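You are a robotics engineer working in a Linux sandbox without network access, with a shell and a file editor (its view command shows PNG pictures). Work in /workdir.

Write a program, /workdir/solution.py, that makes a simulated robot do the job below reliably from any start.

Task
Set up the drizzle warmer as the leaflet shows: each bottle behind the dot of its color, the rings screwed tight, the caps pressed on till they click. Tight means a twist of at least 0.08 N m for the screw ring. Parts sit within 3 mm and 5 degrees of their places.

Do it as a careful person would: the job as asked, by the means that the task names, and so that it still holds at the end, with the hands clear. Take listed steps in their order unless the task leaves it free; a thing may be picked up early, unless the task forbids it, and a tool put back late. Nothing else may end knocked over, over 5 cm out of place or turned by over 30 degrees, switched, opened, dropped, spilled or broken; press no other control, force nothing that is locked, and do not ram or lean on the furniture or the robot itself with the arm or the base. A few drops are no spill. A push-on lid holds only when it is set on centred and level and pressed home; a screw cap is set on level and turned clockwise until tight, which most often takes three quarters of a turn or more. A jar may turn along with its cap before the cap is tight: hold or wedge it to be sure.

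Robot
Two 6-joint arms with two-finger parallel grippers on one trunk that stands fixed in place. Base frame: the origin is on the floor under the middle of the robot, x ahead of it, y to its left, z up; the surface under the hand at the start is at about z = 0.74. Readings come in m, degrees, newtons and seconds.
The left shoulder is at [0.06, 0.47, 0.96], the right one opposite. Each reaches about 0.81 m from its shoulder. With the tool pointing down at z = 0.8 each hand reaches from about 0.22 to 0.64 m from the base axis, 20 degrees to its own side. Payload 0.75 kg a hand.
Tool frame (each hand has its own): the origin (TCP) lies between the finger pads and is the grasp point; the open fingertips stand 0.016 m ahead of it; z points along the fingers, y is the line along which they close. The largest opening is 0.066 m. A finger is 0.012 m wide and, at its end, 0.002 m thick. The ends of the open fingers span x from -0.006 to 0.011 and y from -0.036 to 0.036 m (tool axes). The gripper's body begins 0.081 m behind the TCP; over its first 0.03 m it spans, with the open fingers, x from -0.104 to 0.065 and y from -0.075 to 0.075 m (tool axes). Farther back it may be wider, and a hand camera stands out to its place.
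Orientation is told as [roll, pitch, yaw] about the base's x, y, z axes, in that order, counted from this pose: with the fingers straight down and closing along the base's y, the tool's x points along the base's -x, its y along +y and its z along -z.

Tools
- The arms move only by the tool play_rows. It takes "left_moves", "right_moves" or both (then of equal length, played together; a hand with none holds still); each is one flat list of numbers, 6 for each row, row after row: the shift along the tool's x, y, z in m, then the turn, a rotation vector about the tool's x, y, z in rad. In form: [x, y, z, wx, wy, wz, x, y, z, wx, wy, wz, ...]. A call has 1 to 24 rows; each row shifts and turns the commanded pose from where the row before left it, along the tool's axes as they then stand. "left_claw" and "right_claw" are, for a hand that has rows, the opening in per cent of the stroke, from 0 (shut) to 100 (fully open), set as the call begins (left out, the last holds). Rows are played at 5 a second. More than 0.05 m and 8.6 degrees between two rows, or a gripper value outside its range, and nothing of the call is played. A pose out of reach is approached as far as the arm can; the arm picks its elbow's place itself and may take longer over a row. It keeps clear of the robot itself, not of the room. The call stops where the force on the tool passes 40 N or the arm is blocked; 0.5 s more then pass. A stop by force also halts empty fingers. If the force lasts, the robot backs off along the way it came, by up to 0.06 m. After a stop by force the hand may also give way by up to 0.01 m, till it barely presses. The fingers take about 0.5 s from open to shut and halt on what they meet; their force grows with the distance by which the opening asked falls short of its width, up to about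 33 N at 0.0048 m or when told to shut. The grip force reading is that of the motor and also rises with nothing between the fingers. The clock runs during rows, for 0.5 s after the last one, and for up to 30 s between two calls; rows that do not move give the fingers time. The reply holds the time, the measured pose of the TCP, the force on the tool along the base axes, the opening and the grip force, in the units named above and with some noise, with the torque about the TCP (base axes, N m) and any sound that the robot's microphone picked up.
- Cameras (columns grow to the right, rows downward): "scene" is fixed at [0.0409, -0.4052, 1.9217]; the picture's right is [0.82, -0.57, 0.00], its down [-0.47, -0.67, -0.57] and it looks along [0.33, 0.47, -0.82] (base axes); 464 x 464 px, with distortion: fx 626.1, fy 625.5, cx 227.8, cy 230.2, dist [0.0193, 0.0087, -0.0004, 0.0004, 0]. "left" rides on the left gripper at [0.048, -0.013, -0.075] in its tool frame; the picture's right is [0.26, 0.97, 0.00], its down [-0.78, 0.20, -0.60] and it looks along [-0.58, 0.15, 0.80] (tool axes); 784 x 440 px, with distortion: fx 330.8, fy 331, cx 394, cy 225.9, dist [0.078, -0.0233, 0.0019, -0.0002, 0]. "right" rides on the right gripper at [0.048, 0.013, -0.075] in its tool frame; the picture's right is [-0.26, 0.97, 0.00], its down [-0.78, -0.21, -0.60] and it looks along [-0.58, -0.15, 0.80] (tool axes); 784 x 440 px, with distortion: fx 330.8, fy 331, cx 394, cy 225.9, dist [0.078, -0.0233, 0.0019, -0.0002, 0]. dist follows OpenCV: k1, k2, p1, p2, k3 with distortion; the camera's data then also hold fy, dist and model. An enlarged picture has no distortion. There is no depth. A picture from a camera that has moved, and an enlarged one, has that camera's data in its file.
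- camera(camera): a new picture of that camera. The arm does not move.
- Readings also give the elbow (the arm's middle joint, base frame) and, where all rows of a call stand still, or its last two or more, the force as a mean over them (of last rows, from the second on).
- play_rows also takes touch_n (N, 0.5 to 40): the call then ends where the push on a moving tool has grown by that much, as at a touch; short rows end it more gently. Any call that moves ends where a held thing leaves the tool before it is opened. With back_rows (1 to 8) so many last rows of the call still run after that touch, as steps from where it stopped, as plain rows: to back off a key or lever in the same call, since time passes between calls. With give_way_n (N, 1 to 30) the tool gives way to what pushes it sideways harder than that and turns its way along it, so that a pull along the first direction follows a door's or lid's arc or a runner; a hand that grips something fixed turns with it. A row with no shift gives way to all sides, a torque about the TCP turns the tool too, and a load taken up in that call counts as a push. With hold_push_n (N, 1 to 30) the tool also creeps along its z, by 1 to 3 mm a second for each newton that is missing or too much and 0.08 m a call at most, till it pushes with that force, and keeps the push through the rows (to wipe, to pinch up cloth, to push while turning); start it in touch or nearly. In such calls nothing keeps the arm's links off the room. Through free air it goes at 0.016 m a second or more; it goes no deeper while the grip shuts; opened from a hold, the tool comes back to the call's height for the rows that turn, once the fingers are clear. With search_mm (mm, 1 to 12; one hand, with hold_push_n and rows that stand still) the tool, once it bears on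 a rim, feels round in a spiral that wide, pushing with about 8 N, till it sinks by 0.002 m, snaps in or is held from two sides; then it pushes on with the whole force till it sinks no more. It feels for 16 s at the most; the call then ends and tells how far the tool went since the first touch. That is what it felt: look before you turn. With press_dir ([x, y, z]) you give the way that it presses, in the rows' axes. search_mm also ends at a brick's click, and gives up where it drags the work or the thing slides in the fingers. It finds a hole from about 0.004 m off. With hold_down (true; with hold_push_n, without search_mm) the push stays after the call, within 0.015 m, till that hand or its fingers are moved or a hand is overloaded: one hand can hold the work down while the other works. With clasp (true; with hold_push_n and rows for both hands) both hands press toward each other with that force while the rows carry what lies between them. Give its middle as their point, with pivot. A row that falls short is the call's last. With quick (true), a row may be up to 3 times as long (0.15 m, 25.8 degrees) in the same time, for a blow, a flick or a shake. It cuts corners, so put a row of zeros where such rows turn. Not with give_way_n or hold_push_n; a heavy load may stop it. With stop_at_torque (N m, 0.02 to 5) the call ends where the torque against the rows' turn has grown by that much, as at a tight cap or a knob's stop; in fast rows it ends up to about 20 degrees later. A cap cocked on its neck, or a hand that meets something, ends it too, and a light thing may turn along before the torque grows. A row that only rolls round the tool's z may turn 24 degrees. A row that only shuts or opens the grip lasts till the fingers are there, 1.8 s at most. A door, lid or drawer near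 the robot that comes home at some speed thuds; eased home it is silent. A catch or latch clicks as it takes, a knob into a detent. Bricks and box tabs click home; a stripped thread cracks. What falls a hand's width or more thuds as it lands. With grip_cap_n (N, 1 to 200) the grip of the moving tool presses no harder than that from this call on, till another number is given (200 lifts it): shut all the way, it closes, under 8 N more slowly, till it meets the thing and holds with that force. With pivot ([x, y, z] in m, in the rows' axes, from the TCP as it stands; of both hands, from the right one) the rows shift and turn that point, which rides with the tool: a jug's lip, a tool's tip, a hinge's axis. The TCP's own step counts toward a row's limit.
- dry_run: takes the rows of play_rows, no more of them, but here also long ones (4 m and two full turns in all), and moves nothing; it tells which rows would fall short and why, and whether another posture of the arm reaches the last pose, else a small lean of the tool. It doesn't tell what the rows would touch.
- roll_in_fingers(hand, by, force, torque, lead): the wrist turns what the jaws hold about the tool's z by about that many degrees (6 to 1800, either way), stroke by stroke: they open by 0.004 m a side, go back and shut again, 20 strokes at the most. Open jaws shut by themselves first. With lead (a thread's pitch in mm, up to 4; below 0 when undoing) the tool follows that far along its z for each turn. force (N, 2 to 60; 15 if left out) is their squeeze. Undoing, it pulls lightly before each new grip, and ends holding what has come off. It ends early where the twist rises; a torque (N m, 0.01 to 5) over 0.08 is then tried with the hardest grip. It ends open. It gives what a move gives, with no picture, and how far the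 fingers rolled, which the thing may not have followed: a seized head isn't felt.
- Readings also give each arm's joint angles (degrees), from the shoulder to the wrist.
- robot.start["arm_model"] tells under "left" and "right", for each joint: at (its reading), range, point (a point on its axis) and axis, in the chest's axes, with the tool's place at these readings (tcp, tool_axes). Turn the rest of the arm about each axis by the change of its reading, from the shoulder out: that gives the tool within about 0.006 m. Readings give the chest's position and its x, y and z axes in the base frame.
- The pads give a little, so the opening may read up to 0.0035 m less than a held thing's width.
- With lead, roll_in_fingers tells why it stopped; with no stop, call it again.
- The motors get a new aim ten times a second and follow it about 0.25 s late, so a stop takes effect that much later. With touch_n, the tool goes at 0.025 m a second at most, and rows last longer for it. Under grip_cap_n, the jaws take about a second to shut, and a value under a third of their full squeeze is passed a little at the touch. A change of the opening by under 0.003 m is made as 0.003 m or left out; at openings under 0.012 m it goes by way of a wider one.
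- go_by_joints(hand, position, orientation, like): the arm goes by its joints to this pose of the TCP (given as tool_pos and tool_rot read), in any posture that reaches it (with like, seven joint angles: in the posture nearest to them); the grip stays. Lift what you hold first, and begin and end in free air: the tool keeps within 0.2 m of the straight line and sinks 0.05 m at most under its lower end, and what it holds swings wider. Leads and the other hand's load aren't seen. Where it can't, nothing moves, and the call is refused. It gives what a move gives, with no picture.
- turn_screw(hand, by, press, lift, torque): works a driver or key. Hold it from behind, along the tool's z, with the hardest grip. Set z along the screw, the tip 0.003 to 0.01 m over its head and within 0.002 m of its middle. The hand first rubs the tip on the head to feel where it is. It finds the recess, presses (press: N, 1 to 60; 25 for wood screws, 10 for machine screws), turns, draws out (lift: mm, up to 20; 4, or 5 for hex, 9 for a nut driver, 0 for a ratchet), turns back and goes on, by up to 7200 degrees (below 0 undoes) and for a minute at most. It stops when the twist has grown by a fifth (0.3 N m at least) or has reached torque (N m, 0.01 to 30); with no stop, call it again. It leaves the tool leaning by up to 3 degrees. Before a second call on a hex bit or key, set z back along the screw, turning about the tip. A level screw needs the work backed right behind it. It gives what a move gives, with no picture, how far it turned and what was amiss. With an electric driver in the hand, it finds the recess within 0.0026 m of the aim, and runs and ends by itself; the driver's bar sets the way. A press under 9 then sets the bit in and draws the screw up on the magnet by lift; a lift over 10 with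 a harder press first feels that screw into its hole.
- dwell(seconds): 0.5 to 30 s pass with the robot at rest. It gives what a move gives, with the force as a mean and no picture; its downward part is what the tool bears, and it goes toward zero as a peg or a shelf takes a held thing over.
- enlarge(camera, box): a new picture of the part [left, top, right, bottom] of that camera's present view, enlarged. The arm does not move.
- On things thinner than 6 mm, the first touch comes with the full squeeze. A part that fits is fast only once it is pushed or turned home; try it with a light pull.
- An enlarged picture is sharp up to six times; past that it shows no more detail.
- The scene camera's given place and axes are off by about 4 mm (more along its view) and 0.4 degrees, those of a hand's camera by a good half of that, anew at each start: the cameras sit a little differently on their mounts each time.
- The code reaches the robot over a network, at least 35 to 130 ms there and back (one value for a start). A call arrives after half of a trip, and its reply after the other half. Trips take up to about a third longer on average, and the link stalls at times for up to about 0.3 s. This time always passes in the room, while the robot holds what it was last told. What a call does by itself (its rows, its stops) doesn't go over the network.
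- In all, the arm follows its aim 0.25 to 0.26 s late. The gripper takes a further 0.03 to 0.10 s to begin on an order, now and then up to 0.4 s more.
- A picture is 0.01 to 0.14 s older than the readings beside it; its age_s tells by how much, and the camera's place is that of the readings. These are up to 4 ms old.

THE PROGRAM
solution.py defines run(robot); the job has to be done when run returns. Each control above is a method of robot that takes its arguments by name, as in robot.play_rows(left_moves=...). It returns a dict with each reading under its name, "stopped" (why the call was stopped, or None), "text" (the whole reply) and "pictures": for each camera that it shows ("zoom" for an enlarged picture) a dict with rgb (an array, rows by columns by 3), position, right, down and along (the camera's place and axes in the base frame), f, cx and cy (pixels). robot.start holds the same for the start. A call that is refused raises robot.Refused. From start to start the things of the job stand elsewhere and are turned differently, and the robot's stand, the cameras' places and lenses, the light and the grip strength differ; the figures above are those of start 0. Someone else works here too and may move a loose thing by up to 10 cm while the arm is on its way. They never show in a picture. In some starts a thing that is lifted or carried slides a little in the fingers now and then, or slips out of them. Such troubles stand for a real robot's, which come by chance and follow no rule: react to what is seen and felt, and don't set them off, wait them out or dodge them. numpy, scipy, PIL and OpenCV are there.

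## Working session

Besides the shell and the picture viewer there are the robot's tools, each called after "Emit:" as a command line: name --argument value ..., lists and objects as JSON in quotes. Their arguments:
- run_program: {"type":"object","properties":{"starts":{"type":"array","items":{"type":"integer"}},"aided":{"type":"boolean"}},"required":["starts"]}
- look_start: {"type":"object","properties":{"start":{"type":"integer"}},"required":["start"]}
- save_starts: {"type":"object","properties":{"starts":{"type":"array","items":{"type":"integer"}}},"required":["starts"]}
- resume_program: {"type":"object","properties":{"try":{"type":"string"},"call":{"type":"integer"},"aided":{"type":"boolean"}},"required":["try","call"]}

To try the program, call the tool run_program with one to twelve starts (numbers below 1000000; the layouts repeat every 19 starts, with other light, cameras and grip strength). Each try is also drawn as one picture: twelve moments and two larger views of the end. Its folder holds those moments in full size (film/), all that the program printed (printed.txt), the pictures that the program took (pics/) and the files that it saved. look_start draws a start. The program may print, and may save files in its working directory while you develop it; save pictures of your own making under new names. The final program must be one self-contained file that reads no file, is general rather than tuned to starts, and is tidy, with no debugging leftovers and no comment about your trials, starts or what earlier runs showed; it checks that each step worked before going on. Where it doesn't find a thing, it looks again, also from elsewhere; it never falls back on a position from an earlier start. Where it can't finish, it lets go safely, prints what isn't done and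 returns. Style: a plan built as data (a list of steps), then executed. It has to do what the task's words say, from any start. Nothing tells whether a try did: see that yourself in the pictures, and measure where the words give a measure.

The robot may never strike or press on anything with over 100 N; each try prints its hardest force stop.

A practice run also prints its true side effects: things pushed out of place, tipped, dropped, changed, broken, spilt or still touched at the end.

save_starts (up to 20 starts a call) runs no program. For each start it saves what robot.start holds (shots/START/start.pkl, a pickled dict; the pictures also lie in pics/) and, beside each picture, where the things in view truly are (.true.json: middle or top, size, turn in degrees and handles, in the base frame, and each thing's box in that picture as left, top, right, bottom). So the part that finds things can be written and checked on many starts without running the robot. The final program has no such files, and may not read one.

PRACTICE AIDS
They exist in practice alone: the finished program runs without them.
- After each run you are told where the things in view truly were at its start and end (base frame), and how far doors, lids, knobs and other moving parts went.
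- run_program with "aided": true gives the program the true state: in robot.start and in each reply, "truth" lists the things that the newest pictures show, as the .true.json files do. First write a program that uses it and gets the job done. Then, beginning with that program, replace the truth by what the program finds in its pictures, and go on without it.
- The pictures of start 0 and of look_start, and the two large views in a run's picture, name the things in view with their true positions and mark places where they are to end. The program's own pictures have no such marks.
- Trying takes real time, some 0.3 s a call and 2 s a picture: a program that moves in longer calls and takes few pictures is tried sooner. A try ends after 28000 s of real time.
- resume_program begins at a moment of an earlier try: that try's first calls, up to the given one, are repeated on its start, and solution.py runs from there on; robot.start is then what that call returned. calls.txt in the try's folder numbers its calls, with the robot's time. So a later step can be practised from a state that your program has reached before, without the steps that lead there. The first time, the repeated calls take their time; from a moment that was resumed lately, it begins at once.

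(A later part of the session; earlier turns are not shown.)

```bash
cd /workdir; for d in runs/074_*; do echo $d; sed -n '/^== 2/,$p' $d/log.txt | grep -v "^==\|took\|take liner sup\|take cover sup" | cut -c1-150; done
```

```text
runs/074_start173
  take liner left [ 469.2  209.0  762.6] lean 0 pitch 15 * cost 7.6 -> seat call 90
    f2 check_hold liner sup 0.87 sh 0.19 d [-0.2  0.2  0.8] [-0.4 -0.4  0.2]
    f3 sight warmer sup 0.98 sh 0.21 d [-1.4  0.3  0.0] [ 0.0  0.0  0.0]
      TRUE before [0.625, 0.174, 0.843] -103.0 1 [0.818, 0.867] believed [ 618.7  177.5  843.1] lean 0.6
    drop miss [ 1.9 -0.2  3.6]
    tip_in [ -2.3   1.7 -16.2] [ 0.3  0.6 -0.3] F [-15.0   4.7   0.2]
      TRUE after [0.624, 0.171, 0.796] -103.0 2 [0.772, 0.82] believed [ 616.2  174.2  796.8] lean 0.7
    lower miss [ 1.8 -1.2  1.7] F [-27.1   9.1   3.1]
    f4 check_hold liner sup 0.83 sh 0.19 d [-0.1 -0.1  0.8] [-0.5 -1.5  0.1]
    f5 leave_in_well liner sup 0.98 sh 0.39 d [-0.4  0.7  0.5] [-0.2 -0.1  0.0]
  take cover left [ 356.4  218.3  746.5] lean 0 pitch 15 * cost 4.7 -> seat call 134
    f7 check_hold cover sup 0.76 sh 0.46 d [-0.2  0.1 -0.4] [ 0.1 -0.1  0.1]
    f8 sight warmer sup 0.94 sh 0.08 d [ 0.4 -0.2  0.2] [ 0.0  0.0 -0.0]
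      TRUE before [0.624, 0.171, 0.779] -103.0 0 [0.756, 0.802] believed [ 618.8  173.8  841.9] lean 0.3
    tip_in [-0.6  0.8 -6.7] [ 0.2  0.2  0.0] F [ 28.7 -16.6  -4.7]
      TRUE after [0.624, 0.17, 0.779] -103.0 0 [0.756, 0.802] believed [ 618.1  173.3  802.2] lean 0.3
    lower miss [-0.5 -0.3 -7.1] F [-12.4   5.4  -3.3]
    f9 check_hold cover sup 0.77 sh 0.46 d [-0.0 -0.0 -0.0] [-0.0  0.1  0.0]
    f10 sight warmer sup 0.89 sh 0.11 d [-0.3 -0.1  0.2] [ 0.0  0.0 -0.0]
      TRUE before [0.624, 0.17, 0.779] -103.0 0 [0.756, 0.802] believed [ 617.9  172.7  841.0] lean 0.2
    tip_in [-1.2  0.1 -8.2] [ 0.4  0.2  0.0] F [ 28.7 -16.5  -5.2]
      TRUE after [0.623, 0.17, 0.779] -103.0 0 [0.756, 0.802] believed [ 617.2  172.4  800.9] lean 0.4
    lower miss [-1.4  0.5 -5.2] F [15.1 -8.8 -0.6]
    f11 check_hold cover sup 0.79 sh 0.46 d [-0.2  0.1  0.3] [-0.0  0.2 -0.1]
    f12 leave_in_well cover sup 0.93 sh 0.78 d [ 1.0 -0.4  0.2] [-0.0 -0.0  0.1]
The warmer is set up.
calls 196 clock 227.8 real 263
runs/074_start192
  take liner left [ 468.8  209.4  762.6] lean 0 pitch 15 * cost 7.6 -> seat call 102
    f2 check_hold liner sup 0.78 sh 0.17 d [ 0.1 -0.0  0.8] [-0.4 -0.6  0.3]
    f3 sight warmer sup 0.98 sh 0.21 d [-0.7  0.3  0.2] [ 0.0  0.0  0.0]
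      TRUE before [0.625, 0.174, 0.842] -103.0 1 [0.818, 0.866] believed [ 618.6  178.1  843.0] lean 0.8
    drop miss [ 2.6 -0.1  4.6]
    tip_in [ -3.1   1.7 -17.7] [ 0.2  0.4 -0.1] F [-21.1   6.3  -0.1]
      TRUE after [0.623, 0.171, 0.795] -103.0 2 [0.771, 0.819] believed [ 615.8  174.7  795.3] lean 0.5
    lower miss [ 2.4 -1.1  1.4] F [-28.1   8.6   1.5]
    f4 check_hold liner sup 0.77 sh 0.18 d [-0.1 -0.1  1.1] [-0.5 -1.4  0.1]
    f5 leave_in_well liner sup 0.97 sh 0.36 d [-0.5  0.4  0.5] [-0.2 -0.2  0.1]
  take cover left [ 356.2  218.6  746.5] lean 0 pitch 15 * cost 4.7 -> seat call 152
    f7 check_hold cover sup 0.71 sh 0.36 d [ 0.2 -0.0 -0.7] [-0.2 -0.2  0.1]
    f8 sight warmer sup 0.95 sh 0.09 d [-0.7  0.0  0.2] [ 0.0  0.0 -0.0]
      TRUE before [0.624, 0.171, 0.779] -103.0 0 [0.756, 0.802] believed [ 618.0  173.7  842.4] lean 0.3
    tip_in [-0.2  1.1 -4.4] [ 0.1 -0.1  0.1] F [ 28.8 -16.2  -4.2]
      TRUE after [0.624, 0.171, 0.779] -103.0 0 [0.756, 0.802] believed [ 617.7  174.3  804.5] lean 0.1
    lower miss [ -0.9  -0.0 -10.2] F [-14.4   7.7  -1.3]
    f9 check_hold cover sup 0.71 sh 0.36 d [ 0.1  0.0  0.0] [-0.1 -0.3 -0.0]
    f10 sight warmer sup 0.83 sh 0.10 d [ 0.9 -0.3  0.1] [ 0.0  0.0 -0.4]
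      TRUE before [0.624, 0.171, 0.779] -103.0 0 [0.756, 0.802] believed [ 619.0  173.2  843.5] lean 0.2
    tip_in [ 0.0 -0.1 -2.4] [ 0.1 -0.1  0.2] F [ 28.2 -16.4  -4.2]
      TRUE after [0.624, 0.17, 0.779] -103.0 0 [0.756, 0.802] believed [ 618.9  172.8  806.6] lean 0.1
    lower miss [-1.3  0.9 -9.1] F [ 20.3 -10.9  -1.8]
    f11 check_hold cover sup 0.69 sh 0.36 d [-0.2  0.0  0.0] [ 0.1  0.4  0.1]
    f12 sight warmer sup 0.82 sh 0.09 d [ 0.4 -0.1  0.0] [ 0.0  0.0 -0.1]
      TRUE before [0.624, 0.17, 0.779] -103.0 0 [0.756, 0.802] believed [ 619.0  172.8  842.8] lean 0.2
    tip_in [ 1.0 -0.4 -4.4] [-0.2 -0.0  0.4] F [ 8.7 -5.9 -6.1]
      TRUE after [0.625, 0.17, 0.779] -103.0 0 [0.756, 0.802] believed [ 620.3  172.4  804.7] lean 0.2
    lower miss [-1.3  0.2 -4.0] F [ 24.0 -13.3   1.0]
    f13 check_hold cover sup 0.73 sh 0.35 d [-0.5  0.3  0.4] [ 0.4  1.0  0.1]
    f14 leave_in_well cover sup 0.92 sh 0.74 d [ 0.4 -0.1  0.6] [-0.1  0.1  0.4]
The warmer is set up.
calls 224 clock 276.9 real 345
runs/074_start211
  take liner left [ 469.5  208.9  762.7] lean 0 pitch 15 * cost 7.6 -> seat call 102
    f2 check_hold liner sup 0.80 sh 0.20 d [-0.2  0.3  0.8] [-0.4 -0.3  0.3]
    f3 sight warmer sup 0.96 sh 0.21 d [-0.7  0.3  0.1] [ 0.0  0.0  0.1]
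      TRUE before [0.624, 0.174, 0.842] -103.0 1 [0.818, 0.866] believed [ 618.2  177.4  842.5] lean 0.7
    drop miss [ 2.0 -1.4  4.5]
    tip_in [ -3.4   2.2 -17.9] [ 0.5  0.8 -0.1] F [-25.2   8.6   1.3]
      TRUE after [0.624, 0.172, 0.794] -103.0 3 [0.769, 0.818] believed [ 616.1  174.7  795.1] lean 1.0
    lower miss [ 3.2 -1.8  0.3] F [-27.6   7.9   1.2]
    f4 check_hold liner sup 0.84 sh 0.19 d [-0.1 -0.3  0.9] [-0.7 -2.1  0.2]
    f5 leave_in_well liner sup 0.97 sh 0.37 d [-0.2  0.8  0.5] [ 0.1 -0.2 -0.1]
  take cover left [ 356.9  218.0  746.5] lean 0 pitch 15 * cost 4.8 -> seat call 145
    f7 check_hold cover sup 0.69 sh 0.39 d [ 0.2  0.0 -0.6] [ 0.0 -0.2  0.1]
    f8 sight warmer sup 0.93 sh 0.07 d [-0.4  0.4  0.1] [ 0.0  0.0 -0.1]
      TRUE before [0.624, 0.171, 0.779] -103.0 0 [0.756, 0.802] believed [ 617.6  173.7  840.8] lean 0.4
    tip_in [-0.2  0.1 -7.8] [ 0.2  0.0  0.0] F [ 27.4 -15.5  -4.9]
      TRUE after [0.624, 0.171, 0.779] -103.0 0 [0.756, 0.802] believed [ 618.5  173.1  800.9] lean 0.2
    lower miss [-1.3  0.7 -4.5] F [ 23.3 -13.0   1.2]
    f9 check_hold cover sup 0.74 sh 0.38 d [-0.2  0.1  0.2] [ 0.0  0.1 -0.0]
    f10 leave_in_well cover sup 0.89 sh 0.77 d [ 1.3 -0.9  0.8] [-0.1  0.0 -0.1]
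The warmer is set up.
calls 182 clock 214.0 real 208
runs/074_start230
  take liner left [ 469.5  209.7  762.6] lean 0 pitch 15 * cost 7.6 -> seat call 90
    f2 check_hold liner sup 0.79 sh 0.19 d [ 0.2  0.2  1.3] [-0.4 -0.2  0.3]
    f3 sight warmer sup 0.98 sh 0.24 d [-1.0  0.3  0.1] [ 0.0  0.0  0.0]
      TRUE before [0.626, 0.173, 0.844] -103.0 1 [0.82, 0.868] believed [ 620.6  178.3  843.7] lean 0.6
    drop miss [ 1.8 -1.5  4.6]
    tip_in [ 3.9  0.1 -1.9] [ 0.1 -1.2 -0.3] F [-17.4   6.0  10.9]
      TRUE after [0.629, 0.169, 0.811] -103.0 6 [0.786, 0.837] believed [ 622.4  173.6  811.0] lean 1.2
    f4 check_hold liner sup 0.80 sh 0.19 d [-0.9  0.1 -0.8] [-0.2 -0.6  0.1]
    f5 sight warmer sup 0.97 sh 0.24 d [-0.4  0.5  0.1] [ 0.0  0.0  0.1]
      TRUE before [0.628, 0.173, 0.844] -103.0 4 [0.819, 0.869] believed [ 620.2  178.1  844.2] lean 0.3
    tip_in [ -0.9   1.4 -16.0] [ 0.4  0.3 -0.3] F [-25.2   8.8   1.4]
      TRUE after [0.625, 0.171, 0.797] -103.0 2 [0.773, 0.821] believed [ 617.7  175.3  797.1] lean 0.5
    lower miss [ 0.9 -0.9 -0.2] F [-19.8   6.2   3.7]
    f6 check_hold liner sup 0.85 sh 0.19 d [ 0.7 -0.1  0.4] [ 0.2  0.8  0.1]
    f7 leave_in_well liner sup 0.99 sh 0.34 d [ 0.3  0.2 -0.1] [ 0.3  0.0 -0.1]
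  take cover left [ 356.8  218.7  746.4] lean 0 pitch 15 * cost 4.7 -> seat call 155
    f9 check_hold cover sup 0.71 sh 0.42 d [ 0.6 -0.0 -0.5] [ 0.1 -0.0  0.3]
    f10 sight warmer sup 0.76 sh 0.11 d [ 0.3 -0.4  0.1] [ 0.0  0.0 -0.5]
      TRUE before [0.624, 0.171, 0.779] -103.0 0 [0.756, 0.802] believed [ 619.4  173.4  842.4] lean 0.2
    tip_in [ 0.5 -1.0 -7.8] [ 0.3  0.1  0.1] F [ 29.9 -15.7  -5.0]
      TRUE after [0.625, 0.17, 0.779] -103.0 0 [0.756, 0.802] believed [ 619.4  172.7  801.1] lean 0.3
    lower miss [-1.4  1.3 -4.1] F [ 24.5 -14.9  -0.1]
    f11 check_hold cover sup 0.73 sh 0.42 d [-0.2  0.0  0.2] [ 0.1  0.1 -0.1]
    f12 leave_in_well cover sup 0.92 sh 0.78 d [ 1.7 -1.5 -0.1] [ 0.1 -0.1 -0.0]
The warmer is set up.
calls 195 clock 233.4 real 448
runs/074_start249
  take liner left [ 469.1  209.0  762.7] lean 0 pitch 15 * cost 7.6 -> seat call 104
    f2 check_hold liner sup 0.86 sh 0.21 d [ 0.3 -0.2  0.7] [-0.5 -0.7  0.3]
    f3 sight warmer sup 0.99 sh 0.22 d [-0.8  0.5  0.1] [ 0.0  0.0 -0.0]
      TRUE before [0.625, 0.174, 0.843] -103.0 2 [0.818, 0.867] believed [ 618.4  177.4  843.3] lean 0.7
    drop miss [ 2.6  0.2  3.3]
    tip_in [ -4.0   1.9 -15.1] [ 0.4  0.7 -0.1] F [-26.2   8.4   3.2]
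      TRUE after [0.623, 0.172, 0.798] -103.0 6 [0.772, 0.823] believed [ 615.0  174.7  797.8] lean 0.8
    lower miss [ 2.6 -1.1  1.5] F [-25.0   8.3   3.4]
    f4 check_hold liner sup 0.84 sh 0.22 d [-1.2  0.3 -0.5] [-0.3 -1.1 -0.0]
    f5 leave_in_well liner sup 0.98 sh 0.42 d [ 0.1  0.6  1.0] [ 0.1 -0.1 -0.1]
  take cover left [ 356.4  218.0  746.5] lean 0 pitch 15 * cost 4.7 -> seat call 151
    f7 check_hold cover sup 0.73 sh 0.49 d [ 0.3  0.1 -0.4] [ 0.0 -0.2  0.1]
    f8 sight warmer sup 0.62 sh 0.09 d [ 1.1 -0.3  0.1] [ 0.0  0.0 -0.1]
      TRUE before [0.624, 0.171, 0.779] -103.0 0 [0.756, 0.802] believed [ 618.6  173.2  840.4] lean 0.3
    tip_in [-0.4 -0.1 -7.4] [ 0.1 -0.0 -0.2] F [ 29.2 -17.2  -5.6]
      TRUE after [0.625, 0.171, 0.779] -103.0 0 [0.756, 0.802] believed [ 619.4  172.6  801.3] lean 0.1
    lower miss [-0.7  0.4 -4.4] F [ 24.0 -13.4   0.7]
    f9 check_hold cover sup 0.79 sh 0.49 d [-0.3  0.1  0.2] [ 0.1  0.4 -0.1]
    f10 leave_in_well cover sup 0.92 sh 0.81 d [ 0.1 -0.5  0.5] [ 0.1 -0.0 -0.0]
The warmer is set up.
calls 197 clock 229.5 real 346
runs/074_start268
  take liner left [ 468.5  209.2  762.6] lean 0 pitch 15 * cost 8.7 -> seat call 116
    f2 check_hold liner sup 0.74 sh 0.20 d [-0.3  0.3  1.1] [-0.4 -0.4  0.2]
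    f3 sight warmer sup 0.86 sh 0.22 d [-0.5  0.2  0.1] [ 0.0  0.0  0.1]
      TRUE before [0.624, 0.175, 0.842] -103.0 1 [0.818, 0.866] believed [ 617.8  178.3  842.7] lean 0.8
    drop miss [ 2.3 -0.1  3.7]
    tip_in [ -3.2   2.1 -16.0] [ 0.3  0.6 -0.2] F [-22.7   5.8   0.3]
      TRUE after [0.623, 0.172, 0.796] -103.0 1 [0.772, 0.82] believed [ 615.5  174.9  797.0] lean 0.6
    lower miss [ 2.3 -1.7 -0.1] F [-17.5   5.5   1.6]
    f4 check_hold liner sup 0.71 sh 0.19 d [ 0.0 -0.3  0.7] [-0.6 -1.6  0.2]
    f5 check_hold liner sup 0.72 sh 0.20 d [ 1.1 -0.3  0.1] [-0.6 -2.3  0.2]
    f6 leave_in_well liner sup 0.97 sh 0.39 d [-0.1  0.1  0.6] [-0.5 -0.0  0.1]
  take cover left [ 355.9  218.4  746.5] lean 0 pitch 15 * cost 4.7 -> seat call 159
    f8 check_hold cover sup 0.74 sh 0.49 d [ 0.3  0.0 -0.3] [ 0.1  0.1  0.0]
    f9 sight warmer sup 0.84 sh 0.09 d [-0.5  0.4  0.2] [ 0.0  0.0  0.1]
      TRUE before [0.624, 0.171, 0.779] -103.0 0 [0.756, 0.802] believed [ 616.1  174.4  839.1] lean 0.5
    tip_in [-0.2  0.3 -6.9] [ 0.1  0.3  0.0] F [ 28.3 -16.9  -5.0]
      TRUE after [0.624, 0.171, 0.779] -103.0 0 [0.756, 0.802] believed [ 617.9  173.6  802.0] lean 0.3
    lower miss [-1.3  0.1 -4.3] F [ 20.9 -12.0  -1.7]
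    f10 check_hold cover sup 0.74 sh 0.48 d [-0.2  0.1  0.2] [ 0.2  0.2  0.0]
    f11 leave_in_well cover sup 0.92 sh 0.82 d [ 0.7  0.3  0.4] [ 0.0 -0.0  0.2]
The warmer is set up.
calls 196 clock 238.1 real 418
runs/074_start287
  take liner left [ 469.3  209.1  762.7] lean 0 pitch 15 * cost 7.6 -> seat call 103
    f2 check_hold liner sup 0.81 sh 0.20 d [-0.0  0.1  0.2] [-0.1  0.4  0.2]
    f3 sight warmer sup 0.95 sh 0.22 d [-1.1  0.1  0.1] [ 0.0  0.0  0.1]
      TRUE before [0.625, 0.174, 0.844] -103.0 0 [0.82, 0.867] believed [ 619.7  178.2  843.7] lean 0.5
    drop miss [ 1.7  0.3  4.0]
    tip_in [ -2.7   2.1 -15.0] [ 0.3  0.3 -0.2] F [-20.4   6.7   1.3]
      TRUE after [0.623, 0.172, 0.796] -103.0 1 [0.773, 0.819] believed [ 616.2  174.5  798.0] lean 0.4
    lower miss [ 1.9 -1.9  0.0] F [-19.8   5.6   1.6]
    f4 check_hold liner sup 0.77 sh 0.20 d [-0.4  0.1  0.1] [-0.4 -0.7  0.3]
    f5 leave_in_well liner sup 0.98 sh 0.37 d [ 0.3  1.0  0.8] [-0.0 -0.0 -0.1]
  take cover left [ 356.6  218.1  746.5] lean 0 pitch 15 * cost 4.7 -> seat call 146
    f7 check_hold cover sup 0.69 sh 0.43 d [ 0.7 -0.1 -0.2] [-0.1 -0.1  0.4]
    f8 sight warmer sup 0.78 sh 0.06 d [ 0.2  1.5 -0.0] [ 0.0  0.0  0.0]
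      TRUE before [0.624, 0.171, 0.779] -103.0 0 [0.756, 0.802] believed [ 618.1  175.5  839.4] lean 0.5
    tip_in [-0.1 -0.9 -7.3] [ 0.2  0.2 -0.1] F [ 28.9 -16.6  -4.8]
      TRUE after [0.624, 0.171, 0.779] -103.0 0 [0.756, 0.802] believed [ 618.9  173.1  801.4] lean 0.3
    lower miss [-0.4  1.2 -4.7] F [ 22.8 -14.8   0.4]
    f9 check_hold cover sup 0.74 sh 0.43 d [-0.1  0.0  0.2] [ 0.1  0.2 -0.2]
    f10 leave_in_well cover sup 0.91 sh 0.80 d [ 0.6 -1.4  0.8] [-0.1 -0.1 -0.3]
The warmer is set up.
calls 192 clock 239.3 real 488
runs/074_start306
  take liner left [ 469.3  209.4  762.6] lean 0 pitch 15 * cost 7.6 -> seat call 132
    f2 check_hold liner sup 0.69 sh 0.21 d [-0.1  0.2  1.0] [-0.5 -0.8  0.2]
    f3 check_hold liner sup 0.86 sh 0.20 d [-1.3  0.4  1.0] [ 1.6  7.2 -0.2]
    f4 sight warmer sup 0.82 sh 0.24 d [-0.7  0.3  0.1] [ 0.0  0.0  0.1]
      TRUE before [0.623, 0.177, 0.843] -102.0 7 [0.817, 0.869] believed [ 620.2  183.6  843.1] lean 1.1
    drop miss [ 2.2 -0.3  4.3]
    tip_in [ -1.0   1.3 -12.2] [ 0.4  0.1 -0.3] F [-18.5   5.6   3.3]
      TRUE after [0.622, 0.172, 0.8] -103.0 7 [0.774, 0.827] believed [ 618.3  174.3  800.7] lean 0.4
    lower miss [-1.0 -0.3  0.9] F [ 0.2  1.8  6.2]
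    f5 check_hold liner sup 0.92 sh 0.21 d [-0.9  0.4 -0.4] [-0.1 -0.4 -0.1]
    f6 leave_in_well liner sup 0.97 sh 0.38 d [ 0.2  0.1 -0.1] [-0.2  0.1 -0.0]
  take cover left [ 356.7  218.6  746.5] lean 0 pitch 15 * cost 4.8 -> seat call 175
    f8 check_hold cover sup 0.70 sh 0.50 d [ 0.2  0.0 -0.1] [-0.0  0.0 -0.0]
    f9 sight warmer sup 0.78 sh 0.09 d [-0.4  0.1 -0.0] [ 0.0  0.0 -0.2]
      TRUE before [0.625, 0.171, 0.779] -103.0 0 [0.756, 0.802] believed [ 618.1  173.7  840.7] lean 0.4
    tip_in [-0.2 -0.3 -6.5] [-0.0  0.1 -0.1] F [ 27.0 -15.5  -4.1]
      TRUE after [0.624, 0.171, 0.779] -103.0 0 [0.756, 0.802] believed [ 618.7  173.0  802.2] lean 0.1
    lower miss [-1.1  1.0 -4.8] F [ 23.9 -13.4   1.5]
    f10 check_hold cover sup 0.70 sh 0.50 d [-0.3  0.2  0.3] [ 0.2  0.2  0.1]
    f11 leave_in_well cover sup 0.88 sh 0.83 d [ 0.7 -1.0  0.7] [ 0.0 -0.0 -0.0]
The warmer is set up.
calls 218 clock 274.5 real 408
```

```bash
cd /workdir && ls && cat build.sh && wc -l src/*.py && cat exp/sum.sh && ls runs 2>/dev/null | tail -5
```

```text
__pycache__
build.sh
exp
pics
runs
shots
solution.py
src
start0
tmp
#!/bin/bash
# build.sh [extra files appended]
cd /workdir; cat src/[0-9]*.py "$@" > solution.py; python -m py_compile solution.py
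    29 src/00_head.py
    84 src/10_geom.py
    76 src/20_kin.py
    95 src/25_view.py
   257 src/26_shape.py
   164 src/27_parts.py
   309 src/30_arm.py
   162 src/40_calib.py
   109 src/45_map.py
   260 src/46_find.py
    92 src/50_terrain.py
    96 src/55_route.py
   344 src/60_world.py
   165 src/65_handling.py
   547 src/70_job.py
    56 src/90_run.py
  2845 total
#!/bin/bash
# sum.sh RUN : setbacks and oddities per start
for d in $(ls -d /workdir/runs/$1_start* | sort -V); do f=$d/log.txt; [ -f $f ] || f=$d/printed.txt
echo "# ${d##*/}: $(grep -v '^ \|^==\|^Not done' $f | cut -c1-110 | sed 's/^[a-z0-9 -]*: //' | uniq -c | sed 's/^ *1 //; s/^ *//' | tr '\n' ';' | cut -c1-${2:-600})"; done
074_start230
074_start249
074_start268
074_start287
074_start306
```

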